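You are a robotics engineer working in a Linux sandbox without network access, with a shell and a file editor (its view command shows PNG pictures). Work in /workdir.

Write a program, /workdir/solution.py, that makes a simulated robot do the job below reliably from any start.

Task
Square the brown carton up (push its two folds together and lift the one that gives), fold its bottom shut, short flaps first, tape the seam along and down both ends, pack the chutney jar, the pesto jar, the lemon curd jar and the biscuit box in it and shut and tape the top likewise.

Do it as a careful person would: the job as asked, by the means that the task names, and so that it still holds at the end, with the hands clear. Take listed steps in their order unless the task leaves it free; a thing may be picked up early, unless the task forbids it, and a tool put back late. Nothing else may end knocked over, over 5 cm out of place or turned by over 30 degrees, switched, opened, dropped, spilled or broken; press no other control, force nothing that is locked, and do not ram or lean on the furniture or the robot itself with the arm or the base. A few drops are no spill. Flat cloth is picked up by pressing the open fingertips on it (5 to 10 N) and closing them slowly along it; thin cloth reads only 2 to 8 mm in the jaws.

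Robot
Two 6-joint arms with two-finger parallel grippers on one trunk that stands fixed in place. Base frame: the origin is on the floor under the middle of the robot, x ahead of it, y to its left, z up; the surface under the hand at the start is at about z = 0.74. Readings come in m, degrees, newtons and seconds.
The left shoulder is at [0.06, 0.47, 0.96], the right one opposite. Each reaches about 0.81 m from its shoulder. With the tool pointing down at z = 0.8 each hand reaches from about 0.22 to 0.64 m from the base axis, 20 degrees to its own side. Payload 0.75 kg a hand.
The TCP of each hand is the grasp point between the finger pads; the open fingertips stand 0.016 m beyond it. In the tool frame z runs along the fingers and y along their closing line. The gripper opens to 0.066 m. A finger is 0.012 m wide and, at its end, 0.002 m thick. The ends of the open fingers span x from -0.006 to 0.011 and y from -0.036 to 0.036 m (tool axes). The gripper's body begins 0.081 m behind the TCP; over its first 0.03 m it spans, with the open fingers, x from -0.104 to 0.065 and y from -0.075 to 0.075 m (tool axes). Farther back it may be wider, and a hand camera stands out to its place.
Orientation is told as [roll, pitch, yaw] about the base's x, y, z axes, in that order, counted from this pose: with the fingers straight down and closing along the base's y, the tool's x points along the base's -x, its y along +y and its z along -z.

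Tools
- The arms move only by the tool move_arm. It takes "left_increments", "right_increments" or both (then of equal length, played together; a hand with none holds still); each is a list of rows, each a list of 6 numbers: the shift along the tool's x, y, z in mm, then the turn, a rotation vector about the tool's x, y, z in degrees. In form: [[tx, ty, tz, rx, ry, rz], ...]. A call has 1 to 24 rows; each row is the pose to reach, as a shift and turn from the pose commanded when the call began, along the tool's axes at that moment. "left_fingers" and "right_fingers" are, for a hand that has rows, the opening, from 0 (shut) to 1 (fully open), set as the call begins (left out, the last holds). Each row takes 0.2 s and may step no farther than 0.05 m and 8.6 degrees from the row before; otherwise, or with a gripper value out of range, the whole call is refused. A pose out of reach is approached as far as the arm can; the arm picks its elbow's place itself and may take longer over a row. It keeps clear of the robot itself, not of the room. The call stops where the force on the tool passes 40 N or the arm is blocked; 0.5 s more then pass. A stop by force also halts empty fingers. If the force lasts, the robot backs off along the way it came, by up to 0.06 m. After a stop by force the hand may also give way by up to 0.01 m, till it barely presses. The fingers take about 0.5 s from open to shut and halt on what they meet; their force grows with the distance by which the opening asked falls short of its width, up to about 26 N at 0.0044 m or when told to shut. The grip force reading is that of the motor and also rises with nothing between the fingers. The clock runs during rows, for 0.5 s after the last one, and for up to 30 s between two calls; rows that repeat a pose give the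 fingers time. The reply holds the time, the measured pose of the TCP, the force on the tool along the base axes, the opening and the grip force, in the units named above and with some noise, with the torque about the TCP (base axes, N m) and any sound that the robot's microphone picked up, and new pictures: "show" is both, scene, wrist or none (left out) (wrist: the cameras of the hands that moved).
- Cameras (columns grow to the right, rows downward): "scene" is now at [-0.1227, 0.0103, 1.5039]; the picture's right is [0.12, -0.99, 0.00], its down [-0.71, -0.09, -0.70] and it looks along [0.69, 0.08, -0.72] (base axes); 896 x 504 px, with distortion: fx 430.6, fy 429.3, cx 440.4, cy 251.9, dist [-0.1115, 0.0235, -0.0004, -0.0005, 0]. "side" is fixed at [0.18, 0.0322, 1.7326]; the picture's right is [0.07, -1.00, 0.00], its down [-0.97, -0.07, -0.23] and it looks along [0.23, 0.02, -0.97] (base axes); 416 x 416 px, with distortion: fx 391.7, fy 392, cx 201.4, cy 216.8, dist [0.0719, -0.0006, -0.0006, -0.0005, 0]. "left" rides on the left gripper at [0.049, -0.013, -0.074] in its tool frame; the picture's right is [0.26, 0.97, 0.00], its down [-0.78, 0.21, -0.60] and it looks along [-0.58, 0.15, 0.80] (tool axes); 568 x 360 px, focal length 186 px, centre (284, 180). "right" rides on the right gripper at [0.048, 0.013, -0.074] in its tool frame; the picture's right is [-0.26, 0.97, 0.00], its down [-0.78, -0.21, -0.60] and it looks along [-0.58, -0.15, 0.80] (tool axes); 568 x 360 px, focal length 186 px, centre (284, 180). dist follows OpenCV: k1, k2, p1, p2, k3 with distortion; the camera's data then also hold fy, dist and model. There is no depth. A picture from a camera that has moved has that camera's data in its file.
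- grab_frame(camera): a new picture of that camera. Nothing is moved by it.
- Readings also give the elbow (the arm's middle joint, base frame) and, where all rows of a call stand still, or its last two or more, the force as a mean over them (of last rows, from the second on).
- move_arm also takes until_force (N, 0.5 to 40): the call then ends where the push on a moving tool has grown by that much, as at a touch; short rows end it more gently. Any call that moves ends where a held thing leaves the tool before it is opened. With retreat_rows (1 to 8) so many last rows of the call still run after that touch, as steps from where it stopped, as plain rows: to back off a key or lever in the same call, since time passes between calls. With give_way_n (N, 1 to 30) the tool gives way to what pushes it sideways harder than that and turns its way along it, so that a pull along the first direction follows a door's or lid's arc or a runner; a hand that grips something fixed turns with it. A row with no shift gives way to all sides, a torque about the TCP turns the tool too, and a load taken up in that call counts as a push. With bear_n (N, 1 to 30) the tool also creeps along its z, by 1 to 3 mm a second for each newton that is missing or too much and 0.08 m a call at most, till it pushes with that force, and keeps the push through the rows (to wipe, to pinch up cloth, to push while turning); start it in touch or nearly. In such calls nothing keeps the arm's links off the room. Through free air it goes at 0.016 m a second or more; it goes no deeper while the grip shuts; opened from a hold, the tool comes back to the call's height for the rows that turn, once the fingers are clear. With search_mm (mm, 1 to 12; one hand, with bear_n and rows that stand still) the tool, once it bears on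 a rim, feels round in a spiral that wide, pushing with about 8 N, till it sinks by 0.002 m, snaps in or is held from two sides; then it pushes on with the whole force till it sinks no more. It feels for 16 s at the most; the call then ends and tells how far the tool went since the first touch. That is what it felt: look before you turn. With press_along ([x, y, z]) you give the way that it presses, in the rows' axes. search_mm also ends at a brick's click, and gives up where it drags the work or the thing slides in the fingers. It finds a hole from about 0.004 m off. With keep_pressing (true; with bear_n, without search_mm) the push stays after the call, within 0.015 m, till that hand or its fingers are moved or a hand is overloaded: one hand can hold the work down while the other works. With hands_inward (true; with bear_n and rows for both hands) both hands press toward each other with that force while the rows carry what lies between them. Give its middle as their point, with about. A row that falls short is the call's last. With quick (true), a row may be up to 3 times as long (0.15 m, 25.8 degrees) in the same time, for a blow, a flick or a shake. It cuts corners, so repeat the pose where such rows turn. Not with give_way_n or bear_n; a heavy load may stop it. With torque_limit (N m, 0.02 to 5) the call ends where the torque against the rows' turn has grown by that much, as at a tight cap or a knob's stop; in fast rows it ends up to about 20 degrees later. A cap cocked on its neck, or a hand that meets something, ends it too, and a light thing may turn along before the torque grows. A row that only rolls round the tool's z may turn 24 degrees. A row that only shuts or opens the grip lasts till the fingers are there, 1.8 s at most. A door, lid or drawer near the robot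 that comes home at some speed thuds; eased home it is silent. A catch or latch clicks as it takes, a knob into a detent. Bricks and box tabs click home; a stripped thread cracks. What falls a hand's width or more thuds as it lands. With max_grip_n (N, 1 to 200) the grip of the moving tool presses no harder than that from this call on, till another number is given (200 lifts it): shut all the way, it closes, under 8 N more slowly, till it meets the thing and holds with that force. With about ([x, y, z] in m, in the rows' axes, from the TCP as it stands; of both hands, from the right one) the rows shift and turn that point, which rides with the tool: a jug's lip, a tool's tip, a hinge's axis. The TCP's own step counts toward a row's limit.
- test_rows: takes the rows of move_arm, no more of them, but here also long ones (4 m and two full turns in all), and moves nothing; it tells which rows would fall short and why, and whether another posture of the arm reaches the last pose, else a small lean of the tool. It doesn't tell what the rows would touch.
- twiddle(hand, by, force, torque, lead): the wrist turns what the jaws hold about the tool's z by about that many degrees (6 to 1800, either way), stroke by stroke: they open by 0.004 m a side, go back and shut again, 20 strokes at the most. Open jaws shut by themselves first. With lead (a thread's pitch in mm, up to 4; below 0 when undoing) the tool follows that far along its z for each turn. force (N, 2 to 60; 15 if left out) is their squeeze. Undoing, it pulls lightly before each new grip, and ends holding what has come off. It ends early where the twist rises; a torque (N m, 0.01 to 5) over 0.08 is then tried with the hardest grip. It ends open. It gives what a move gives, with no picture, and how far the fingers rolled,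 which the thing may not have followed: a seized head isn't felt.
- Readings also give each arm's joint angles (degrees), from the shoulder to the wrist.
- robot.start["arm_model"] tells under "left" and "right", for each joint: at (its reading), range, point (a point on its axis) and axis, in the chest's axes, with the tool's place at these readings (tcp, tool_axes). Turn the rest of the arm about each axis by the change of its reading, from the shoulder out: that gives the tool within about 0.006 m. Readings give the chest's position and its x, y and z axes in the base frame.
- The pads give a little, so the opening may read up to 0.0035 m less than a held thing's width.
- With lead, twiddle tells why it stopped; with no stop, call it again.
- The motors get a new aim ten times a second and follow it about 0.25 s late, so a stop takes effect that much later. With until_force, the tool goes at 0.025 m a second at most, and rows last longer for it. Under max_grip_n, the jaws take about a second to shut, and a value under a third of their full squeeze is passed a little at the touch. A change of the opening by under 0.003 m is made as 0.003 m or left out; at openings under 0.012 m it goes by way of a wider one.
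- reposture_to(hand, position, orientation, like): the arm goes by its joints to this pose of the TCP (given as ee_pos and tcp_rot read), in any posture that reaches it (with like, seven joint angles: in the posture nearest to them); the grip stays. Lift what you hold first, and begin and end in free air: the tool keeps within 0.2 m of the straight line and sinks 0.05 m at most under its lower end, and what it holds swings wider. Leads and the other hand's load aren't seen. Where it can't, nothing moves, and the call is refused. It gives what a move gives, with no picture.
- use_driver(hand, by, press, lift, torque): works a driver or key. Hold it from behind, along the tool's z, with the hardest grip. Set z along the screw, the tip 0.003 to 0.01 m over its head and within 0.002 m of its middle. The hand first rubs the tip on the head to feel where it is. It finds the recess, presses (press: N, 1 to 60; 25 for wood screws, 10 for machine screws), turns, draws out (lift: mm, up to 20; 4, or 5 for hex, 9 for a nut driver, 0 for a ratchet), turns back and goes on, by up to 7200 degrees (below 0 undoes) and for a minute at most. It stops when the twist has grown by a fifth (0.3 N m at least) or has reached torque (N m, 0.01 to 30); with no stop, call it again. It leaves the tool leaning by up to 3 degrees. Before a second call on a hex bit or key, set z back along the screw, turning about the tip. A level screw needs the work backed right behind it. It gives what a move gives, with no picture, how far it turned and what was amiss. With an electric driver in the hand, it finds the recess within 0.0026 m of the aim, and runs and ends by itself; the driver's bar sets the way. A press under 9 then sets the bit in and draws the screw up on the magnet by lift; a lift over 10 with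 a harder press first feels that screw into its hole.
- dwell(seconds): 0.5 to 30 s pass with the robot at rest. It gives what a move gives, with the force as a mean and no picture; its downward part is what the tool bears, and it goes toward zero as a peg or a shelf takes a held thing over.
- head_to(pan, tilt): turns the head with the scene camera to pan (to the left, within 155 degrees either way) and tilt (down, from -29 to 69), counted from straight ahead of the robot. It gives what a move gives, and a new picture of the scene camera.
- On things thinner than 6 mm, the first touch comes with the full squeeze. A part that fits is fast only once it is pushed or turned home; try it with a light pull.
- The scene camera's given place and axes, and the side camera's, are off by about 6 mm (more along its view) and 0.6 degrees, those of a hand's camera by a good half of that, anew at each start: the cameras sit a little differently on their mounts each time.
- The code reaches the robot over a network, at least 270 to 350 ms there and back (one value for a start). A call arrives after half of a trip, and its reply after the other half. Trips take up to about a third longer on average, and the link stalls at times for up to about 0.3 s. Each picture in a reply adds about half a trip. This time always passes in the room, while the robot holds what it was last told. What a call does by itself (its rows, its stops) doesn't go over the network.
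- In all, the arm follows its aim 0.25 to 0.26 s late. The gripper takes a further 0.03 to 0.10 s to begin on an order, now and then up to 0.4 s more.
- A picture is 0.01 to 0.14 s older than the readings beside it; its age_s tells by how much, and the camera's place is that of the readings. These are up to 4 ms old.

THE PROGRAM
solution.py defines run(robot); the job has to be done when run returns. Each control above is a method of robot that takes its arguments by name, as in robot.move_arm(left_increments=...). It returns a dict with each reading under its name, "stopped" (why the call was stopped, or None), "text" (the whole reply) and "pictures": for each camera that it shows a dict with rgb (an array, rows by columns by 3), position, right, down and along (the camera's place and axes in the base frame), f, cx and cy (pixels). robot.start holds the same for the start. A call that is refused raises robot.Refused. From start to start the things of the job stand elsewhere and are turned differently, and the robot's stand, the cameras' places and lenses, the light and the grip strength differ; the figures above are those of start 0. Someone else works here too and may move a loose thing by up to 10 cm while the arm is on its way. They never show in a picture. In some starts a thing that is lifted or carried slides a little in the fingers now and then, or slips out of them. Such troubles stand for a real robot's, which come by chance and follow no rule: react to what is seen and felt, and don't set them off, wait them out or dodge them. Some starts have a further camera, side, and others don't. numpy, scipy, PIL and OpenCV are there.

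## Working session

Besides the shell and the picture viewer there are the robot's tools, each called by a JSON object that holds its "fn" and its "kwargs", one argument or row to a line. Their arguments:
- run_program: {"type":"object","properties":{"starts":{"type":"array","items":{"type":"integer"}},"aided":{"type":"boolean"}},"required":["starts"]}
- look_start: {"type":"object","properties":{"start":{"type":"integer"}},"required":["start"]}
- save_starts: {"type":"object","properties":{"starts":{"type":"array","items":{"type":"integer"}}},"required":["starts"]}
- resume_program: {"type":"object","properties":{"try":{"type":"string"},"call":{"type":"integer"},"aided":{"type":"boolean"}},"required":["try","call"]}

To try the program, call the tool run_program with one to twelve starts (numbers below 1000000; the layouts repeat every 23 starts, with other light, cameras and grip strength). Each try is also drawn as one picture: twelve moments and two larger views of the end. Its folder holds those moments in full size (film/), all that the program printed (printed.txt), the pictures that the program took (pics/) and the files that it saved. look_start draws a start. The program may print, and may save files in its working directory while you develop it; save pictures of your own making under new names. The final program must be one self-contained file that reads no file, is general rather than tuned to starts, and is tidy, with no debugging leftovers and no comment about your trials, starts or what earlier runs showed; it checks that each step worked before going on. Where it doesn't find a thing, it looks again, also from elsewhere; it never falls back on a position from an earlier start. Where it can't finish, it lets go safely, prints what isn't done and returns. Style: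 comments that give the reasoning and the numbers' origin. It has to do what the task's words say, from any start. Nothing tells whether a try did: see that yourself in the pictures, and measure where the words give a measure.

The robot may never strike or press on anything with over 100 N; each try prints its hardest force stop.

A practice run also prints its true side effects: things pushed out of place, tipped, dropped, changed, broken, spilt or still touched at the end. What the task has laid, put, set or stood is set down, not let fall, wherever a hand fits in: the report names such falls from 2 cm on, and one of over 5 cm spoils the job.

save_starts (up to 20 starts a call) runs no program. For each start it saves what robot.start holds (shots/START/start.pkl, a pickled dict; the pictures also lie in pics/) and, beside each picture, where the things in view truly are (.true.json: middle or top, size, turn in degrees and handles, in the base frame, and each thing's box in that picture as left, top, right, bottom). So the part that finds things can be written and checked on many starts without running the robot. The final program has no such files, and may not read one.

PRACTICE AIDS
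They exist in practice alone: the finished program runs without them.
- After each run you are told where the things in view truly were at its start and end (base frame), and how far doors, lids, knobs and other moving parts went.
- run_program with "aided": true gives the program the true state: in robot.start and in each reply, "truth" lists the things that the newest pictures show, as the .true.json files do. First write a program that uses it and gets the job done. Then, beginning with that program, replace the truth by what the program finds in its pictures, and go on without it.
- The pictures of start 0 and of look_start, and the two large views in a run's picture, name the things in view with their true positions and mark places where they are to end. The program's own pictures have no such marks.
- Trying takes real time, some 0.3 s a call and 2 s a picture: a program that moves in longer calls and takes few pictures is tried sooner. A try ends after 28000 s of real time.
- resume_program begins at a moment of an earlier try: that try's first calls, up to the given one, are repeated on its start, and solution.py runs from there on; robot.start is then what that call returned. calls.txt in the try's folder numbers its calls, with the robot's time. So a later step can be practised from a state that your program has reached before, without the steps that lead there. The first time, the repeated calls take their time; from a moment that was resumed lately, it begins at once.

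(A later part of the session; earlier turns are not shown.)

View /workdir/v/m.png

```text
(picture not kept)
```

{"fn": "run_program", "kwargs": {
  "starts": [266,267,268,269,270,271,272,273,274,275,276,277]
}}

```text
start 266: the program ran to its end; ended at 1309 s after 704 calls; force stops 0; side effects: none; picture: runs/140_start266/film.png
truly, at the start (base frame, m): brown carton middle [0.439, -0.062, 0.742], turned -83.0 degrees; chutney jar middle [0.603, 0.229, 0.778], turned 101.0 degrees; brown carton inside top [0.394, -0.068, 0.818], turned -83.0 degrees; pesto jar middle [0.528, 0.203, 0.778], turned 110.0 degrees; lemon curd jar middle [0.452, 0.178, 0.778], turned 119.0 degrees; biscuit box middle [0.376, 0.153, 0.774], turned 109.0 degrees; brown carton left bottom flap middle [0.351, -0.047, 0.748], turned to 0.0 degrees (shut 90.0, open 0.0); brown carton front bottom flap middle [0.35, -0.073, 0.742], turned to 0.0 degrees (shut 90.0, open 0.0); brown carton back bottom flap middle [0.368, -0.222, 0.751], turned to 0.0 degrees (shut 90.0, open 0.0); brown carton left wall middle [0.436, -0.037, 0.748], turned to 2.0 degrees (shut 90.0, open 0.0); brown carton back wall middle [0.456, -0.211, 0.751], turned to 178.0 degrees (shut 90.0, open 0.0); pantry tray middle [0.482, 0.188, 0.746], turned 109.0 degrees; brown carton left top flap middle [0.52, -0.027, 0.748], turned to 0.0 degrees (shut 90.0, open 0.0); brown carton front top flap middle [0.527, -0.052, 0.742], turned to 0.0 degrees (shut 90.0, open 0.0); brown carton back top flap middle [0.545, -0.201, 0.751], turned to 0.0 degrees (shut 90.0, open 0.0); yellow napkin middle [0.471, 0.499, 0.742], its own corners [[0.65, 0.323, 0.74], [0.651, 0.676, 0.74], [0.29, 0.673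, 0.74], [0.29, 0.324, 0.74]], 100% lying open
truly, at the end (base frame, m): brown carton middle [0.374, -0.052, 0.792], turned -32.0 degrees; chutney jar middle [0.27, -0.12, 0.782], turned -11.0 degrees; brown carton inside top [0.332, -0.117, 0.748], turned -32.0 degrees; pesto jar middle [0.333, -0.16, 0.781], turned 2.0 degrees; lemon curd jar middle [0.395, -0.137, 0.782], turned 76.0 degrees; biscuit box middle [0.337, -0.082, 0.776], turned 59.0 degrees; brown carton back top flap middle [0.317, -0.153, 0.843], turned to 90.2 degrees (shut 90.0, open 0.0); brown carton right top flap middle [0.388, -0.154, 0.839], turned to 90.0 degrees (shut 90.0, open 0.0); brown carton back wall middle [0.297, -0.185, 0.792], turned to 92.6 degrees (shut 90.0, open 0.0); brown carton left top flap middle [0.282, -0.083, 0.839], turned to 90.0 degrees (shut 90.0, open 0.0); brown carton front top flap middle [0.353, -0.084, 0.843], turned to 90.3 degrees (shut 90.0, open 0.0); brown carton right wall middle [0.421, -0.173, 0.792], turned to 87.4 degrees (shut 90.0, open 0.0); brown carton left wall middle [0.249, -0.064, 0.792], turned to 87.4 degrees (shut 90.0, open 0.0); brown carton back bottom flap middle [0.317, -0.153, 0.742], turned to 90.0 degrees (shut 90.0, open 0.0); brown carton left bottom flap middle [0.282, -0.083, 0.745], turned to 89.7 degrees (shut 90.0, open 0.0); brown carton front bottom flap middle [0.353, -0.084, 0.742], turned to 90.0 degrees (shut 90.0, open 0.0)
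truly, parts that move: brown carton left bottom flap turns from 90 (shut) to 0 (open) degrees: 0 at the start, -1.2 to 98 on the way, 89.7 at the end; brown carton front bottom flap turns from 90 (shut) to 0 (open) degrees: 0 at the start, -56.8 to 90.3 on the way, 90 at the end; brown carton back bottom flap turns from 90 (shut) to 0 (open) degrees: 0 at the start, -14.2 to 90.3 on the way, 90 at the end; brown carton left wall turns from 90 (shut) to 0 (open) degrees: 2 at the start, 2 to 135 on the way, 87.4 at the end; brown carton back wall turns from 90 (shut) to 0 (open) degrees: 178 at the start, 45 to 178 on the way, 92.6 at the end; brown carton left top flap turns from 90 (shut) to 0 (open) degrees: 0 at the start, -30.6 to 106.8 on the way, 90 at the end; brown carton front top flap turns from 90 (shut) to 0 (open) degrees: 0 at the start, -51.8 to 90.3 on the way, 90.3 at the end; brown carton back top flap turns from 90 (shut) to 0 (open) degrees: 0 at the start, -54.1 to 90.4 on the way, 90.2 at the end
The carton is packed, shut and taped.

start 267: the program ran to its end; ended at 1435 s after 775 calls; force stops 0; side effects: none; picture: runs/140_start267/film.png
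truly, at the start (base frame, m): brown carton middle [0.448, -0.103, 0.742], turned -62.0 degrees; chutney jar middle [0.353, 0.166, 0.778], turned -107.0 degrees; brown carton inside top [0.409, -0.124, 0.818], turned -62.0 degrees; pesto jar middle [0.432, 0.153, 0.778], turned -98.0 degrees; lemon curd jar middle [0.511, 0.14, 0.778], turned -89.0 degrees; biscuit box middle [0.59, 0.127, 0.774], turned -99.0 degrees; brown carton left bottom flap middle [0.362, -0.121, 0.748], turned to 0.0 degrees (shut 90.0, open 0.0); pantry tray middle [0.479, 0.145, 0.746], turned -99.0 degrees; brown carton front bottom flap middle [0.37, -0.145, 0.742], turned to 0.0 degrees (shut 90.0, open 0.0); brown carton left wall middle [0.436, -0.081, 0.748], turned to 2.0 degrees (shut 90.0, open 0.0); brown carton back bottom flap middle [0.441, -0.277, 0.751], turned to 0.0 degrees (shut 90.0, open 0.0); brown carton left top flap middle [0.511, -0.041, 0.748], turned to 0.0 degrees (shut 90.0, open 0.0); brown carton front top flap middle [0.527, -0.061, 0.742], turned to 0.0 degrees (shut 90.0, open 0.0); brown carton back wall middle [0.519, -0.235, 0.751], turned to 178.0 degrees (shut 90.0, open 0.0)
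truly, at the end (base frame, m): brown carton middle [0.372, -0.053, 0.792], turned -33.0 degrees; chutney jar middle [0.393, -0.138, 0.782], turned -144.0 degrees; brown carton inside top [0.331, -0.117, 0.748], turned -33.0 degrees; pesto jar middle [0.328, -0.157, 0.78], turned 164.0 degrees; lemon curd jar middle [0.266, -0.116, 0.782], turned 169.0 degrees; biscuit box middle [0.338, -0.08, 0.776], turned -121.0 degrees; brown carton back top flap middle [0.316, -0.153, 0.843], turned to 90.2 degrees (shut 90.0, open 0.0); brown carton right top flap middle [0.386, -0.155, 0.839], turned to 90.0 degrees (shut 90.0, open 0.0); brown carton back wall middle [0.295, -0.186, 0.792], turned to 92.6 degrees (shut 90.0, open 0.0); brown carton left top flap middle [0.281, -0.083, 0.839], turned to 90.0 degrees (shut 90.0, open 0.0); brown carton front top flap middle [0.352, -0.085, 0.843], turned to 90.3 degrees (shut 90.0, open 0.0); brown carton left wall middle [0.248, -0.064, 0.792], turned to 87.4 degrees (shut 90.0, open 0.0); brown carton back bottom flap middle [0.316, -0.153, 0.742], turned to 90.0 degrees (shut 90.0, open 0.0); brown carton left bottom flap middle [0.281, -0.083, 0.745], turned to 89.7 degrees (shut 90.0, open 0.0); brown carton front bottom flap middle [0.352, -0.085, 0.742], turned to 90.0 degrees (shut 90.0, open 0.0); pantry tray middle [0.479, 0.145, 0.746], turned -99.0 degrees
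truly, parts that move: brown carton left bottom flap turns from 90 (shut) to 0 (open) degrees: 0 at the start, -0.4 to 97.9 on the way, 89.7 at the end; brown carton front bottom flap turns from 90 (shut) to 0 (open) degrees: 0 at the start, -54.6 to 90.3 on the way, 90 at the end; brown carton left wall turns from 90 (shut) to 0 (open) degrees: 2 at the start, 2 to 135 on the way, 87.4 at the end; brown carton back bottom flap turns from 90 (shut) to 0 (open) degrees: 0 at the start, -13.8 to 90.3 on the way, 90 at the end; brown carton left top flap turns from 90 (shut) to 0 (open) degrees: 0 at the start, -27.7 to 105.9 on the way, 90 at the end; brown carton front top flap turns from 90 (shut) to 0 (open) degrees: 0 at the start, -49.3 to 90.3 on the way, 90.3 at the end; brown carton back wall turns from 90 (shut) to 0 (open) degrees: 178 at the start, 45 to 178 on the way, 92.6 at the end; brown carton back top flap turns from 90 (shut) to 0 (open) degrees: 0 at the start, -49.2 to 90.3 on the way, 90.2 at the end
While packing: not all things to pack are to be seen.
The carton is packed, shut and taped.

start 268: the program ran to its end; ended at 1430 s after 786 calls; force stops 0; side effects: none; picture: runs/140_start268/film.png
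truly, at the start (base frame, m): brown carton middle [0.475, -0.123, 0.742], turned -113.0 degrees; chutney jar middle [0.418, 0.16, 0.778], turned -97.0 degrees; brown carton inside top [0.434, -0.105, 0.818], turned -113.0 degrees; pesto jar middle [0.498, 0.161, 0.778], turned -88.0 degrees; lemon curd jar middle [0.578, 0.162, 0.778], turned -79.0 degrees; biscuit box middle [0.658, 0.164, 0.774], turned -89.0 degrees; brown carton left bottom flap middle [0.407, -0.067, 0.748], turned to 0.0 degrees (shut 90.0, open 0.0); brown carton front bottom flap middle [0.393, -0.088, 0.742], turned to 0.0 degrees (shut 90.0, open 0.0); brown carton back bottom flap middle [0.335, -0.226, 0.751], turned to 0.0 degrees (shut 90.0, open 0.0); brown carton left wall middle [0.485, -0.099, 0.748], turned to 2.0 degrees (shut 90.0, open 0.0); brown carton back wall middle [0.417, -0.261, 0.751], turned to 178.0 degrees (shut 90.0, open 0.0); pantry tray middle [0.546, 0.162, 0.746], turned -89.0 degrees; brown carton left top flap middle [0.563, -0.132, 0.748], turned to 0.0 degrees (shut 90.0, open 0.0); brown carton front top flap middle [0.557, -0.157, 0.742], turned to 0.0 degrees (shut 90.0, open 0.0); brown carton back top flap middle [0.499, -0.295, 0.751], turned to 0.0 degrees (shut 90.0, open 0.0)
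truly, at the end (base frame, m): brown carton middle [0.399, -0.061, 0.792], turned -34.0 degrees; chutney jar middle [0.42, -0.148, 0.782], turned -139.0 degrees; brown carton inside top [0.357, -0.125, 0.748], turned -34.0 degrees; pesto jar middle [0.353, -0.166, 0.78], turned 172.0 degrees; lemon curd jar middle [0.292, -0.124, 0.782], turned 174.0 degrees; biscuit box middle [0.362, -0.089, 0.776], turned -122.0 degrees; brown carton back top flap middle [0.341, -0.16, 0.843], turned to 90.2 degrees (shut 90.0, open 0.0); brown carton right top flap middle [0.412, -0.163, 0.839], turned to 90.0 degrees (shut 90.0, open 0.0); brown carton back wall middle [0.319, -0.192, 0.792], turned to 92.5 degrees (shut 90.0, open 0.0); brown carton left top flap middle [0.307, -0.09, 0.839], turned to 90.0 degrees (shut 90.0, open 0.0); brown carton front top flap middle [0.378, -0.093, 0.843], turned to 90.3 degrees (shut 90.0, open 0.0); brown carton left wall middle [0.275, -0.07, 0.792], turned to 87.5 degrees (shut 90.0, open 0.0); brown carton back bottom flap middle [0.341, -0.16, 0.742], turned to 90.0 degrees (shut 90.0, open 0.0); brown carton left bottom flap middle [0.307, -0.09, 0.745], turned to 89.7 degrees (shut 90.0, open 0.0); brown carton front bottom flap middle [0.378, -0.093, 0.742], turned to 90.0 degrees (shut 90.0, open 0.0); pantry tray middle [0.546, 0.162, 0.746], turned -89.0 degrees
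truly, parts that move: brown carton left bottom flap turns from 90 (shut) to 0 (open) degrees: 0 at the start, -0.5 to 98.4 on the way, 89.7 at the end; brown carton front bottom flap turns from 90 (shut) to 0 (open) degrees: 0 at the start, -54.6 to 90.3 on the way, 90 at the end; brown carton back bottom flap turns from 90 (shut) to 0 (open) degrees: 0 at the start, -13.2 to 90.3 on the way, 90 at the end; brown carton left wall turns from 90 (shut) to 0 (open) degrees: 2 at the start, 2 to 135 on the way, 87.5 at the end; brown carton back wall turns from 90 (shut) to 0 (open) degrees: 178 at the start, 45 to 178 on the way, 92.5 at the end; brown carton left top flap turns from 90 (shut) to 0 (open) degrees: 0 at the start, -30.6 to 106.6 on the way, 90 at the end; brown carton front top flap turns from 90 (shut) to 0 (open) degrees: 0 at the start, -49.1 to 90.3 on the way, 90.3 at the end; brown carton back top flap turns from 90 (shut) to 0 (open) degrees: 0 at the start, -48.9 to 90.3 on the way, 90.2 at the end
The carton is packed, shut and taped.

start 269: the program ran to its end; ended at 1380 s after 727 calls; force stops 0; side effects: none; picture: runs/140_start269/film.png
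truly, at the start (base frame, m): chutney jar middle [0.663, 0.129, 0.778], turned 78.0 degrees; brown carton inside top [0.489, -0.097, 0.818], turned -125.0 degrees; pesto jar middle [0.583, 0.135, 0.778], turned 87.0 degrees; lemon curd jar middle [0.503, 0.141, 0.778], turned 96.0 degrees; biscuit box middle [0.423, 0.148, 0.774], turned 86.0 degrees; brown carton back bottom flap middle [0.367, -0.194, 0.751], turned to 0.0 degrees (shut 90.0, open 0.0); brown carton right bottom flap middle [0.356, -0.217, 0.744], turned to -0.0 degrees (shut 90.0, open 0.0); brown carton front bottom flap middle [0.453, -0.071, 0.742], turned to 0.0 degrees (shut 90.0, open 0.0); brown carton back wall middle [0.44, -0.245, 0.751], turned to 178.0 degrees (shut 90.0, open 0.0); brown carton left bottom flap middle [0.471, -0.053, 0.748], turned to 0.0 degrees (shut 90.0, open 0.0); brown carton left wall middle [0.54, -0.102, 0.748], turned to 2.0 degrees (shut 90.0, open 0.0); brown carton back top flap middle [0.513, -0.296, 0.751], turned to 0.0 degrees (shut 90.0, open 0.0); pantry tray middle [0.535, 0.139, 0.746], turned 86.0 degrees; brown carton front top flap middle [0.599, -0.173, 0.742], turned to 0.0 degrees (shut 90.0, open 0.0); brown carton left top flap middle [0.61, -0.15, 0.748], turned to 0.0 degrees (shut 90.0, open 0.0)
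truly, at the end (base frame, m): brown carton middle [0.399, -0.05, 0.792], turned -33.0 degrees; chutney jar middle [0.296, -0.116, 0.782], turned -21.0 degrees; pesto jar middle [0.357, -0.159, 0.781], turned -19.0 degrees; lemon curd jar middle [0.42, -0.136, 0.782], turned 53.0 degrees; biscuit box middle [0.363, -0.079, 0.777], turned 59.0 degrees; brown carton back top flap middle [0.341, -0.15, 0.843], turned to 90.2 degrees (shut 90.0, open 0.0); brown carton right top flap middle [0.412, -0.152, 0.839], turned to 90.0 degrees (shut 90.0, open 0.0); brown carton back wall middle [0.32, -0.182, 0.792], turned to 92.4 degrees (shut 90.0, open 0.0); brown carton left top flap middle [0.307, -0.081, 0.839], turned to 90.0 degrees (shut 90.0, open 0.0); brown carton front top flap middle [0.378, -0.082, 0.843], turned to 90.3 degrees (shut 90.0, open 0.0); brown carton left wall middle [0.274, -0.061, 0.792], turned to 87.6 degrees (shut 90.0, open 0.0); brown carton back bottom flap middle [0.341, -0.15, 0.742], turned to 90.0 degrees (shut 90.0, open 0.0); brown carton left bottom flap middle [0.307, -0.081, 0.745], turned to 89.7 degrees (shut 90.0, open 0.0); brown carton front bottom flap middle [0.378, -0.082, 0.742], turned to 90.0 degrees (shut 90.0, open 0.0); red tape gun middle [0.497, -0.472, 0.769], turned 11.0 degrees; pantry tray middle [0.535, 0.139, 0.746], turned 86.0 degrees
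truly, parts that move: brown carton back bottom flap turns from 90 (shut) to 0 (open) degrees: 0 at the start, -14.5 to 90.3 on the way, 90 at the end; brown carton right bottom flap turns from 90 (shut) to 0 (open) degrees: -0 at the start, -0 to 102.3 on the way, 89.7 at the end; brown carton front bottom flap turns from 90 (shut) to 0 (open) degrees: 0 at the start, -54.9 to 90.3 on the way, 90 at the end; brown carton back wall turns from 90 (shut) to 0 (open) degrees: 178 at the start, 45 to 178 on the way, 92.4 at the end; brown carton left bottom flap turns from 90 (shut) to 0 (open) degrees: 0 at the start, -1.3 to 95.6 on the way, 89.7 at the end; brown carton left wall turns from 90 (shut) to 0 (open) degrees: 2 at the start, 2 to 135 on the way, 87.6 at the end; brown carton back top flap turns from 90 (shut) to 0 (open) degrees: 0 at the start, -50.5 to 90.3 on the way, 90.2 at the end; brown carton front top flap turns from 90 (shut) to 0 (open) degrees: 0 at the start, -50.2 to 90.3 on the way, 90.3 at the end
  return fnb._ureduce(a, func=_nanmedian, keepdims=keepdims,
The carton is packed, shut and taped.

start 270: the program ran to its end; ended at 1347 s after 710 calls; force stops 0; side effects: none; picture: runs/140_start270/film.png
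truly, at the start (base frame, m): brown carton middle [0.408, -0.086, 0.742], turned -83.0 degrees; chutney jar middle [0.359, 0.187, 0.778], turned -115.0 degrees; brown carton inside top [0.364, -0.091, 0.818], turned -83.0 degrees; pesto jar middle [0.435, 0.164, 0.778], turned -106.0 degrees; lemon curd jar middle [0.512, 0.14, 0.778], turned -97.0 degrees; biscuit box middle [0.588, 0.117, 0.774], turned -107.0 degrees; brown carton left bottom flap middle [0.32, -0.072, 0.748], turned to 0.0 degrees (shut 90.0, open 0.0); brown carton front bottom flap middle [0.32, -0.097, 0.742], turned to 0.0 degrees (shut 90.0, open 0.0); brown carton left wall middle [0.405, -0.061, 0.748], turned to 2.0 degrees (shut 90.0, open 0.0); brown carton back bottom flap middle [0.339, -0.246, 0.751], turned to 0.0 degrees (shut 90.0, open 0.0); brown carton back wall middle [0.427, -0.234, 0.751], turned to 178.0 degrees (shut 90.0, open 0.0); pantry tray middle [0.481, 0.149, 0.746], turned -107.0 degrees; brown carton left top flap middle [0.489, -0.05, 0.748], turned to 0.0 degrees (shut 90.0, open 0.0); brown carton front top flap middle [0.496, -0.074, 0.742], turned to 0.0 degrees (shut 90.0, open 0.0); brown carton back top flap middle [0.515, -0.223, 0.751], turned to 0.0 degrees (shut 90.0, open 0.0); yellow napkin middle [0.471, 0.499, 0.742], its own corners [[0.65, 0.323, 0.74], [0.651, 0.676, 0.74], [0.29, 0.673, 0.74], [0.29, 0.324, 0.74]], 100% lying open
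truly, at the end (base frame, m): brown carton middle [0.372, -0.049, 0.792], turned -32.0 degrees; chutney jar middle [0.395, -0.135, 0.782], turned -151.0 degrees; brown carton inside top [0.332, -0.115, 0.748], turned -32.0 degrees; pesto jar middle [0.332, -0.154, 0.781], turned 156.0 degrees; lemon curd jar middle [0.268, -0.118, 0.782], turned 170.0 degrees; biscuit box middle [0.338, -0.076, 0.776], turned -120.0 degrees; brown carton back top flap middle [0.317, -0.151, 0.843], turned to 90.2 degrees (shut 90.0, open 0.0); brown carton right top flap middle [0.388, -0.151, 0.839], turned to 90.0 degrees (shut 90.0, open 0.0); brown carton back wall middle [0.297, -0.183, 0.792], turned to 92.5 degrees (shut 90.0, open 0.0); brown carton left top flap middle [0.281, -0.081, 0.839], turned to 90.0 degrees (shut 90.0, open 0.0); brown carton front top flap middle [0.352, -0.082, 0.843], turned to 90.3 degrees (shut 90.0, open 0.0); brown carton right wall middle [0.421, -0.17, 0.792], turned to 87.5 degrees (shut 90.0, open 0.0); brown carton left wall middle [0.248, -0.063, 0.792], turned to 87.5 degrees (shut 90.0, open 0.0); brown carton back bottom flap middle [0.317, -0.151, 0.742], turned to 90.0 degrees (shut 90.0, open 0.0); brown carton left bottom flap middle [0.281, -0.081, 0.745], turned to 89.7 degrees (shut 90.0, open 0.0); brown carton front bottom flap middle [0.352, -0.082, 0.742], turned to 90.0 degrees (shut 90.0, open 0.0)
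truly, parts that move: brown carton left bottom flap turns from 90 (shut) to 0 (open) degrees: 0 at the start, -0.8 to 99 on the way, 89.7 at the end; brown carton front bottom flap turns from 90 (shut) to 0 (open) degrees: 0 at the start, -55.7 to 90.3 on the way, 90 at the end; brown carton left wall turns from 90 (shut) to 0 (open) degrees: 2 at the start, 2 to 135 on the way, 87.5 at the end; brown carton back bottom flap turns from 90 (shut) to 0 (open) degrees: 0 at the start, -15.1 to 90.3 on the way, 90 at the end; brown carton back wall turns from 90 (shut) to 0 (open) degrees: 178 at the start, 45 to 178 on the way, 92.5 at the end; brown carton left top flap turns from 90 (shut) to 0 (open) degrees: 0 at the start, -27.9 to 107.4 on the way, 90 at the end; brown carton front top flap turns from 90 (shut) to 0 (open) degrees: 0 at the start, -52.7 to 90.3 on the way, 90.3 at the end; brown carton back top flap turns from 90 (shut) to 0 (open) degrees: 0 at the start, -53.8 to 90.3 on the way, 90.2 at the end
The carton is packed, shut and taped.

start 271: the program ran to its end; ended at 1446 s after 767 calls; force stops 0; side effects: none; picture: runs/140_start271/film.png
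truly, at the start (base frame, m): chutney jar middle [0.614, 0.076, 0.778], turned 57.0 degrees; brown carton inside top [0.513, -0.213, 0.818], turned -134.0 degrees; pesto jar middle [0.542, 0.11, 0.778], turned 66.0 degrees; lemon curd jar middle [0.469, 0.143, 0.778], turned 75.0 degrees; biscuit box middle [0.396, 0.177, 0.774], turned 65.0 degrees; brown carton back bottom flap middle [0.377, -0.289, 0.751], turned to 0.0 degrees (shut 90.0, open 0.0); brown carton front bottom flap middle [0.481, -0.182, 0.742], turned to 0.0 degrees (shut 90.0, open 0.0); brown carton left bottom flap middle [0.502, -0.167, 0.748], turned to 0.0 degrees (shut 90.0, open 0.0); brown carton right bottom flap middle [0.362, -0.31, 0.744], turned to -0.0 degrees (shut 90.0, open 0.0); brown carton back wall middle [0.44, -0.351, 0.751], turned to 178.0 degrees (shut 90.0, open 0.0); brown carton left wall middle [0.562, -0.226, 0.748], turned to 2.0 degrees (shut 90.0, open 0.0); pantry tray middle [0.498, 0.13, 0.746], turned 65.0 degrees; brown carton back top flap middle [0.504, -0.413, 0.751], turned to 0.0 degrees (shut 90.0, open 0.0); brown carton left top flap middle [0.623, -0.285, 0.748], turned to 0.0 degrees (shut 90.0, open 0.0); brown carton front top flap middle [0.609, -0.306, 0.742], turned to 0.0 degrees (shut 90.0, open 0.0)
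truly, at the end (base frame, m): brown carton middle [0.397, -0.05, 0.792], turned -32.0 degrees; chutney jar middle [0.297, -0.111, 0.782], turned -42.0 degrees; brown carton inside top [0.356, -0.115, 0.748], turned -32.0 degrees; pesto jar middle [0.358, -0.154, 0.781], turned -34.0 degrees; lemon curd jar middle [0.42, -0.134, 0.782], turned 34.0 degrees; biscuit box middle [0.363, -0.078, 0.776], turned 60.0 degrees; brown carton back top flap middle [0.341, -0.151, 0.843], turned to 90.2 degrees (shut 90.0, open 0.0); brown carton right top flap middle [0.412, -0.152, 0.839], turned to 90.0 degrees (shut 90.0, open 0.0); brown carton back wall middle [0.32, -0.183, 0.792], turned to 92.5 degrees (shut 90.0, open 0.0); brown carton left top flap middle [0.306, -0.081, 0.839], turned to 90.0 degrees (shut 90.0, open 0.0); brown carton front top flap middle [0.377, -0.082, 0.843], turned to 90.3 degrees (shut 90.0, open 0.0); brown carton right wall middle [0.445, -0.171, 0.792], turned to 87.5 degrees (shut 90.0, open 0.0); brown carton left wall middle [0.273, -0.062, 0.792], turned to 87.5 degrees (shut 90.0, open 0.0); brown carton back bottom flap middle [0.341, -0.151, 0.742], turned to 90.0 degrees (shut 90.0, open 0.0); brown carton left bottom flap middle [0.306, -0.081, 0.745], turned to 89.7 degrees (shut 90.0, open 0.0); brown carton front bottom flap middle [0.377, -0.082, 0.742], turned to 90.0 degrees (shut 90.0, open 0.0)
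truly, parts that move: brown carton back bottom flap turns from 90 (shut) to 0 (open) degrees: 0 at the start, -14.5 to 90.3 on the way, 90 at the end; brown carton front bottom flap turns from 90 (shut) to 0 (open) degrees: 0 at the start, -55.8 to 90.3 on the way, 90 at the end; brown carton left bottom flap turns from 90 (shut) to 0 (open) degrees: 0 at the start, -1.8 to 98.2 on the way, 89.7 at the end; brown carton right bottom flap turns from 90 (shut) to 0 (open) degrees: -0 at the start, -0 to 106.2 on the way, 89.7 at the end; brown carton back wall turns from 90 (shut) to 0 (open) degrees: 178 at the start, 45 to 178 on the way, 92.5 at the end; brown carton left wall turns from 90 (shut) to 0 (open) degrees: 2 at the start, 2 to 135 on the way, 87.5 at the end; brown carton back top flap turns from 90 (shut) to 0 (open) degrees: 0 at the start, -46.4 to 90.3 on the way, 90.2 at the end; brown carton left top flap turns from 90 (shut) to 0 (open) degrees: 0 at the start, -30.2 to 107.3 on the way, 90 at the end
The carton is packed, shut and taped.

start 272: the program ran to its end; ended at 1435 s after 771 calls; force stops 0; side effects: none; picture: runs/140_start272/film.png
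truly, at the start (base frame, m): brown carton middle [0.401, -0.202, 0.742], turned -68.0 degrees; chutney jar middle [0.628, 0.089, 0.778], turned 61.0 degrees; brown carton inside top [0.36, -0.219, 0.818], turned -68.0 degrees; pesto jar middle [0.553, 0.118, 0.778], turned 70.0 degrees; lemon curd jar middle [0.478, 0.147, 0.778], turned 79.0 degrees; biscuit box middle [0.404, 0.175, 0.774], turned 69.0 degrees; brown carton left bottom flap middle [0.313, -0.21, 0.748], turned to 0.0 degrees (shut 90.0, open 0.0); brown carton left wall middle [0.392, -0.179, 0.748], turned to 2.0 degrees (shut 90.0, open 0.0); brown carton front bottom flap middle [0.319, -0.235, 0.742], turned to 0.0 degrees (shut 90.0, open 0.0); pantry tray middle [0.508, 0.135, 0.746], turned 69.0 degrees; brown carton left top flap middle [0.471, -0.147, 0.748], turned to 0.0 degrees (shut 90.0, open 0.0); brown carton front top flap middle [0.484, -0.169, 0.742], turned to 0.0 degrees (shut 90.0, open 0.0); brown carton back bottom flap middle [0.375, -0.374, 0.751], turned to 0.0 degrees (shut 90.0, open 0.0); brown carton back wall middle [0.457, -0.341, 0.751], turned to 178.0 degrees (shut 90.0, open 0.0); brown carton back top flap middle [0.54, -0.308, 0.751], turned to 0.0 degrees (shut 90.0, open 0.0)
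truly, at the end (base frame, m): brown carton middle [0.371, -0.055, 0.792], turned -33.0 degrees; chutney jar middle [0.269, -0.115, 0.782], turned -42.0 degrees; brown carton inside top [0.329, -0.119, 0.748], turned -33.0 degrees; pesto jar middle [0.33, -0.156, 0.781], turned -27.0 degrees; lemon curd jar middle [0.39, -0.134, 0.782], turned 35.0 degrees; biscuit box middle [0.333, -0.081, 0.777], turned 58.0 degrees; brown carton back top flap middle [0.313, -0.155, 0.843], turned to 90.2 degrees (shut 90.0, open 0.0); brown carton right top flap middle [0.384, -0.157, 0.839], turned to 90.0 degrees (shut 90.0, open 0.0); brown carton back wall middle [0.293, -0.187, 0.792], turned to 92.5 degrees (shut 90.0, open 0.0); brown carton left top flap middle [0.279, -0.085, 0.839], turned to 90.0 degrees (shut 90.0, open 0.0); brown carton front top flap middle [0.35, -0.087, 0.843], turned to 90.3 degrees (shut 90.0, open 0.0); brown carton right wall middle [0.417, -0.177, 0.792], turned to 87.5 degrees (shut 90.0, open 0.0); brown carton left wall middle [0.246, -0.065, 0.792], turned to 87.5 degrees (shut 90.0, open 0.0); brown carton back bottom flap middle [0.313, -0.155, 0.742], turned to 90.0 degrees (shut 90.0, open 0.0); brown carton left bottom flap middle [0.279, -0.085, 0.745], turned to 89.7 degrees (shut 90.0, open 0.0); brown carton front bottom flap middle [0.35, -0.087, 0.742], turned to 90.0 degrees (shut 90.0, open 0.0)
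truly, parts that move: brown carton left bottom flap turns from 90 (shut) to 0 (open) degrees: 0 at the start, -0.6 to 99 on the way, 89.7 at the end; brown carton left wall turns from 90 (shut) to 0 (open) degrees: 2 at the start, 2 to 135 on the way, 87.5 at the end; brown carton front bottom flap turns from 90 (shut) to 0 (open) degrees: 0 at the start, -54.2 to 90.3 on the way, 90 at the end; brown carton left top flap turns from 90 (shut) to 0 (open) degrees: 0 at the start, -30.6 to 105.1 on the way, 90 at the end; brown carton front top flap turns from 90 (shut) to 0 (open) degrees: 0 at the start, -50.7 to 90.3 on the way, 90.3 at the end; brown carton back bottom flap turns from 90 (shut) to 0 (open) degrees: 0 at the start, -13.8 to 90.3 on the way, 90 at the end; brown carton back wall turns from 90 (shut) to 0 (open) degrees: 178 at the start, 45 to 178 on the way, 92.5 at the end; brown carton back top flap turns from 90 (shut) to 0 (open) degrees: 0 at the start, -53.9 to 90.3 on the way, 90.2 at the end
The carton is packed, shut and taped.

start 273: the program ran to its end; ended at 1378 s after 742 calls; force stops 0; side effects: none; picture: runs/140_start273/film.png
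truly, at the start (base frame, m): brown carton middle [0.465, -0.136, 0.742], turned -60.0 degrees; chutney jar middle [0.606, 0.208, 0.778], turned 97.0 degrees; brown carton inside top [0.427, -0.158, 0.818], turned -60.0 degrees; pesto jar middle [0.528, 0.188, 0.778], turned 106.0 degrees; lemon curd jar middle [0.451, 0.168, 0.778], turned 115.0 degrees; biscuit box middle [0.374, 0.147, 0.774], turned 105.0 degrees; brown carton left bottom flap middle [0.379, -0.156, 0.748], turned to 0.0 degrees (shut 90.0, open 0.0); brown carton front bottom flap middle [0.388, -0.18, 0.742], turned to 0.0 degrees (shut 90.0, open 0.0); brown carton left wall middle [0.453, -0.114, 0.748], turned to 2.0 degrees (shut 90.0, open 0.0); brown carton back bottom flap middle [0.463, -0.31, 0.751], turned to 0.0 degrees (shut 90.0, open 0.0); yellow napkin middle [0.471, 0.499, 0.742], its own corners [[0.65, 0.323, 0.74], [0.651, 0.676, 0.74], [0.29, 0.673, 0.74], [0.29, 0.324, 0.74]], 100% lying open; brown carton left top flap middle [0.527, -0.072, 0.748], turned to 0.0 degrees (shut 90.0, open 0.0); brown carton back wall middle [0.54, -0.266, 0.751], turned to 178.0 degrees (shut 90.0, open 0.0); brown carton front top flap middle [0.542, -0.092, 0.742], turned to 0.0 degrees (shut 90.0, open 0.0); brown carton back top flap middle [0.617, -0.222, 0.751], turned to 0.0 degrees (shut 90.0, open 0.0)
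truly, at the end (base frame, m): brown carton middle [0.379, -0.053, 0.792], turned -33.0 degrees; chutney jar middle [0.275, -0.118, 0.782], turned -12.0 degrees; brown carton inside top [0.337, -0.118, 0.748], turned -33.0 degrees; pesto jar middle [0.338, -0.155, 0.781], turned 0.0 degrees; lemon curd jar middle [0.399, -0.137, 0.782], turned 73.0 degrees; biscuit box middle [0.342, -0.079, 0.777], turned 59.0 degrees; brown carton back top flap middle [0.321, -0.153, 0.843], turned to 90.2 degrees (shut 90.0, open 0.0); brown carton right top flap middle [0.392, -0.156, 0.839], turned to 90.0 degrees (shut 90.0, open 0.0); brown carton back wall middle [0.3, -0.185, 0.792], turned to 92.5 degrees (shut 90.0, open 0.0); brown carton left top flap middle [0.287, -0.083, 0.839], turned to 90.0 degrees (shut 90.0, open 0.0); brown carton front top flap middle [0.358, -0.085, 0.843], turned to 90.3 degrees (shut 90.0, open 0.0); brown carton right wall middle [0.425, -0.175, 0.792], turned to 87.5 degrees (shut 90.0, open 0.0); brown carton left wall middle [0.255, -0.064, 0.792], turned to 87.5 degrees (shut 90.0, open 0.0); brown carton back bottom flap middle [0.321, -0.153, 0.742], turned to 90.0 degrees (shut 90.0, open 0.0); brown carton left bottom flap middle [0.287, -0.083, 0.745], turned to 89.7 degrees (shut 90.0, open 0.0); brown carton front bottom flap middle [0.358, -0.085, 0.742], turned to 90.0 degrees (shut 90.0, open 0.0)
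truly, parts that move: brown carton left bottom flap turns from 90 (shut) to 0 (open) degrees: 0 at the start, -1.1 to 97.8 on the way, 89.7 at the end; brown carton front bottom flap turns from 90 (shut) to 0 (open) degrees: 0 at the start, -56.2 to 90.3 on the way, 90 at the end; brown carton left wall turns from 90 (shut) to 0 (open) degrees: 2 at the start, 2 to 135 on the way, 87.5 at the end; brown carton back bottom flap turns from 90 (shut) to 0 (open) degrees: 0 at the start, -14.3 to 90.3 on the way, 90 at the end; brown carton left top flap turns from 90 (shut) to 0 (open) degrees: 0 at the start, -31 to 104.4 on the way, 90 at the end; brown carton back wall turns from 90 (shut) to 0 (open) degrees: 178 at the start, 45 to 178 on the way, 92.5 at the end; brown carton front top flap turns from 90 (shut) to 0 (open) degrees: 0 at the start, -53.3 to 90.3 on the way, 90.3 at the end; brown carton back top flap turns from 90 (shut) to 0 (open) degrees: 0 at the start, -53.3 to 90.3 on the way, 90.2 at the end
The carton is packed, shut and taped.

start 274: the program ran to its end; ended at 1532 s after 792 calls; force stops 0; side effects: none; picture: runs/140_start274/film.png
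truly, at the start (base frame, m): brown carton middle [0.404, -0.083, 0.742], turned -57.0 degrees; chutney jar middle [0.587, 0.192, 0.778], turned 78.0 degrees; brown carton inside top [0.366, -0.107, 0.818], turned -57.0 degrees; pesto jar middle [0.507, 0.197, 0.778], turned 87.0 degrees; lemon curd jar middle [0.427, 0.203, 0.778], turned 96.0 degrees; biscuit box middle [0.347, 0.208, 0.774], turned 86.0 degrees; brown carton left bottom flap middle [0.319, -0.108, 0.748], turned to 0.0 degrees (shut 90.0, open 0.0); brown carton left wall middle [0.39, -0.062, 0.748], turned to 2.0 degrees (shut 90.0, open 0.0); brown carton front bottom flap middle [0.329, -0.131, 0.742], turned to 0.0 degrees (shut 90.0, open 0.0); brown carton left top flap middle [0.462, -0.017, 0.748], turned to 0.0 degrees (shut 90.0, open 0.0); brown carton front top flap middle [0.479, -0.036, 0.742], turned to 0.0 degrees (shut 90.0, open 0.0); brown carton back bottom flap middle [0.41, -0.258, 0.751], turned to 0.0 degrees (shut 90.0, open 0.0); brown carton back wall middle [0.485, -0.21, 0.751], turned to 178.0 degrees (shut 90.0, open 0.0); brown carton back top flap middle [0.559, -0.162, 0.751], turned to 0.0 degrees (shut 90.0, open 0.0); pantry tray middle [0.459, 0.201, 0.746], turned 86.0 degrees; red tape gun middle [0.519, -0.428, 0.769], turned 25.0 degrees
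truly, at the end (base frame, m): brown carton middle [0.379, -0.05, 0.792], turned -32.0 degrees; chutney jar middle [0.274, -0.113, 0.782], turned -29.0 degrees; brown carton inside top [0.338, -0.115, 0.748], turned -32.0 degrees; pesto jar middle [0.337, -0.155, 0.781], turned -18.0 degrees; lemon curd jar middle [0.401, -0.135, 0.782], turned 54.0 degrees; biscuit box middle [0.344, -0.078, 0.776], turned 60.0 degrees; brown carton back top flap middle [0.322, -0.151, 0.843], turned to 90.2 degrees (shut 90.0, open 0.0); brown carton right top flap middle [0.393, -0.152, 0.839], turned to 90.0 degrees (shut 90.0, open 0.0); brown carton back wall middle [0.302, -0.183, 0.792], turned to 92.5 degrees (shut 90.0, open 0.0); brown carton left top flap middle [0.287, -0.081, 0.839], turned to 90.0 degrees (shut 90.0, open 0.0); brown carton front top flap middle [0.358, -0.082, 0.843], turned to 90.3 degrees (shut 90.0, open 0.0); brown carton right wall middle [0.426, -0.171, 0.792], turned to 87.5 degrees (shut 90.0, open 0.0); brown carton left wall middle [0.254, -0.062, 0.792], turned to 87.5 degrees (shut 90.0, open 0.0); brown carton back bottom flap middle [0.322, -0.151, 0.742], turned to 90.0 degrees (shut 90.0, open 0.0); brown carton left bottom flap middle [0.287, -0.081, 0.745], turned to 89.7 degrees (shut 90.0, open 0.0); pantry tray middle [0.459, 0.201, 0.746], turned 86.0 degrees
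truly, parts that move: brown carton left bottom flap turns from 90 (shut) to 0 (open) degrees: 0 at the start, -1.4 to 97.9 on the way, 89.7 at the end; brown carton left wall turns from 90 (shut) to 0 (open) degrees: 2 at the start, 2 to 135 on the way, 87.5 at the end; brown carton front bottom flap turns from 90 (shut) to 0 (open) degrees: 0 at the start, -54.9 to 90.3 on the way, 90 at the end; brown carton left top flap turns from 90 (shut) to 0 (open) degrees: 0 at the start, -28.3 to 105 on the way, 90 at the end; brown carton front top flap turns from 90 (shut) to 0 (open) degrees: 0 at the start, -53.4 to 90.3 on the way, 90.3 at the end; brown carton back bottom flap turns from 90 (shut) to 0 (open) degrees: 0 at the start, -13.6 to 90.3 on the way, 90 at the end; brown carton back wall turns from 90 (shut) to 0 (open) degrees: 178 at the start, 45 to 178 on the way, 92.5 at the end; brown carton back top flap turns from 90 (shut) to 0 (open) degrees: 0 at the start, -53.7 to 90.3 on the way, 90.2 at the end
While shutting and taping the top: the tape does not cover the seam and both ends.
The carton is packed, shut and taped.

start 275: the program ran to its end; ended at 1396 s after 727 calls; force stops 0; side effects: none; picture: runs/140_start275/film.png
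truly, at the start (base frame, m): chutney jar middle [0.396, 0.125, 0.778], turned -95.0 degrees; brown carton inside top [0.454, -0.12, 0.818], turned -115.0 degrees; pesto jar middle [0.476, 0.128, 0.778], turned -86.0 degrees; lemon curd jar middle [0.556, 0.132, 0.778], turned -77.0 degrees; biscuit box middle [0.636, 0.136, 0.774], turned -87.0 degrees; brown carton back bottom flap middle [0.349, -0.237, 0.751], turned to 0.0 degrees (shut 90.0, open 0.0); brown carton front bottom flap middle [0.414, -0.102, 0.742], turned to 0.0 degrees (shut 90.0, open 0.0); brown carton left bottom flap middle [0.428, -0.08, 0.748], turned to 0.0 degrees (shut 90.0, open 0.0); brown carton back wall middle [0.43, -0.275, 0.751], turned to 178.0 degrees (shut 90.0, open 0.0); brown carton left wall middle [0.505, -0.117, 0.748], turned to 2.0 degrees (shut 90.0, open 0.0); brown carton back top flap middle [0.51, -0.313, 0.751], turned to 0.0 degrees (shut 90.0, open 0.0); brown carton left top flap middle [0.581, -0.153, 0.748], turned to 0.0 degrees (shut 90.0, open 0.0); brown carton front top flap middle [0.574, -0.178, 0.742], turned to 0.0 degrees (shut 90.0, open 0.0); yellow napkin middle [0.471, 0.499, 0.742], its own corners [[0.65, 0.323, 0.74], [0.651, 0.676, 0.74], [0.29, 0.673, 0.74], [0.29, 0.324, 0.74]], 100% lying open
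truly, at the end (base frame, m): brown carton middle [0.375, -0.053, 0.792], turned -33.0 degrees; chutney jar middle [0.395, -0.14, 0.782], turned -110.0 degrees; brown carton inside top [0.333, -0.117, 0.748], turned -33.0 degrees; pesto jar middle [0.33, -0.158, 0.78], turned 176.0 degrees; lemon curd jar middle [0.267, -0.118, 0.782], turned -180.0 degrees; biscuit box middle [0.34, -0.078, 0.776], turned -121.0 degrees; brown carton back top flap middle [0.318, -0.153, 0.843], turned to 90.2 degrees (shut 90.0, open 0.0); brown carton right top flap middle [0.389, -0.155, 0.839], turned to 90.0 degrees (shut 90.0, open 0.0); brown carton back wall middle [0.297, -0.185, 0.792], turned to 92.6 degrees (shut 90.0, open 0.0); brown carton left top flap middle [0.283, -0.083, 0.839], turned to 90.0 degrees (shut 90.0, open 0.0); brown carton front top flap middle [0.354, -0.085, 0.843], turned to 90.3 degrees (shut 90.0, open 0.0); brown carton right wall middle [0.421, -0.175, 0.792], turned to 87.4 degrees (shut 90.0, open 0.0); brown carton left wall middle [0.251, -0.064, 0.792], turned to 87.4 degrees (shut 90.0, open 0.0); brown carton back bottom flap middle [0.318, -0.153, 0.742], turned to 90.0 degrees (shut 90.0, open 0.0); brown carton left bottom flap middle [0.283, -0.083, 0.745], turned to 89.7 degrees (shut 90.0, open 0.0); brown carton front bottom flap middle [0.354, -0.085, 0.742], turned to 90.0 degrees (shut 90.0, open 0.0)
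truly, parts that move: brown carton back bottom flap turns from 90 (shut) to 0 (open) degrees: 0 at the start, -13.8 to 90.3 on the way, 90 at the end; brown carton front bottom flap turns from 90 (shut) to 0 (open) degrees: 0 at the start, -56 to 90.3 on the way, 90 at the end; brown carton left bottom flap turns from 90 (shut) to 0 (open) degrees: 0 at the start, 0 to 100 on the way, 89.7 at the end; brown carton back wall turns from 90 (shut) to 0 (open) degrees: 178 at the start, 45 to 178 on the way, 92.6 at the end; brown carton left wall turns from 90 (shut) to 0 (open) degrees: 2 at the start, 2 to 135 on the way, 87.4 at the end; brown carton back top flap turns from 90 (shut) to 0 (open) degrees: 0 at the start, -49.5 to 90.3 on the way, 90.2 at the end; brown carton left top flap turns from 90 (shut) to 0 (open) degrees: 0 at the start, -30.8 to 104.8 on the way, 90 at the end; brown carton front top flap turns from 90 (shut) to 0 (open) degrees: 0 at the start, -47.8 to 90.3 on the way, 90.3 at the end
The carton is packed, shut and taped.

start 276: the program ran to its end; ended at 1361 s after 723 calls; force stops 0; side effects: none; picture: runs/140_start276/film.png
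truly, at the start (base frame, m): brown carton middle [0.358, 0.006, 0.742], turned -72.0 degrees; chutney jar middle [0.684, 0.192, 0.778], turned 73.0 degrees; brown carton inside top [0.316, -0.008, 0.818], turned -72.0 degrees; pesto jar middle [0.605, 0.204, 0.778], turned 82.0 degrees; lemon curd jar middle [0.526, 0.217, 0.778], turned 91.0 degrees; biscuit box middle [0.447, 0.229, 0.774], turned 81.0 degrees; brown carton left wall middle [0.351, 0.03, 0.748], turned to 2.0 degrees (shut 90.0, open 0.0); brown carton left bottom flap middle [0.27, 0.004, 0.748], turned to 0.0 degrees (shut 90.0, open 0.0); brown carton front bottom flap middle [0.274, -0.021, 0.742], turned to 0.0 degrees (shut 90.0, open 0.0); brown carton back wall middle [0.404, -0.137, 0.751], turned to 178.0 degrees (shut 90.0, open 0.0); brown carton back bottom flap middle [0.319, -0.164, 0.751], turned to 0.0 degrees (shut 90.0, open 0.0); brown carton left top flap middle [0.432, 0.055, 0.748], turned to 0.0 degrees (shut 90.0, open 0.0); brown carton front top flap middle [0.443, 0.033, 0.742], turned to 0.0 degrees (shut 90.0, open 0.0); brown carton back top flap middle [0.488, -0.11, 0.751], turned to 0.0 degrees (shut 90.0, open 0.0); pantry tray middle [0.558, 0.212, 0.746], turned 81.0 degrees; yellow napkin middle [0.421, 0.549, 0.742], its own corners [[0.6, 0.373, 0.74], [0.601, 0.726, 0.74], [0.24, 0.723, 0.74], [0.24, 0.374, 0.74]], 100% lying open
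truly, at the end (base frame, m): brown carton middle [0.367, -0.056, 0.792], turned -33.0 degrees; chutney jar middle [0.263, -0.121, 0.782], turned -43.0 degrees; brown carton inside top [0.326, -0.12, 0.748], turned -33.0 degrees; pesto jar middle [0.324, -0.163, 0.781], turned -29.0 degrees; lemon curd jar middle [0.39, -0.139, 0.782], turned 40.0 degrees; biscuit box middle [0.334, -0.084, 0.776], turned 59.0 degrees; brown carton back top flap middle [0.31, -0.156, 0.843], turned to 90.2 degrees (shut 90.0, open 0.0); brown carton right top flap middle [0.381, -0.158, 0.839], turned to 90.0 degrees (shut 90.0, open 0.0); brown carton back wall middle [0.289, -0.188, 0.792], turned to 92.5 degrees (shut 90.0, open 0.0); brown carton left top flap middle [0.276, -0.086, 0.839], turned to 90.0 degrees (shut 90.0, open 0.0); brown carton front top flap middle [0.347, -0.088, 0.843], turned to 90.3 degrees (shut 90.0, open 0.0); brown carton right wall middle [0.413, -0.178, 0.792], turned to 87.5 degrees (shut 90.0, open 0.0); brown carton left wall middle [0.243, -0.066, 0.792], turned to 87.5 degrees (shut 90.0, open 0.0); brown carton back bottom flap middle [0.31, -0.156, 0.742], turned to 90.0 degrees (shut 90.0, open 0.0); brown carton left bottom flap middle [0.276, -0.086, 0.745], turned to 89.7 degrees (shut 90.0, open 0.0); brown carton front bottom flap middle [0.347, -0.088, 0.742], turned to 90.0 degrees (shut 90.0, open 0.0)
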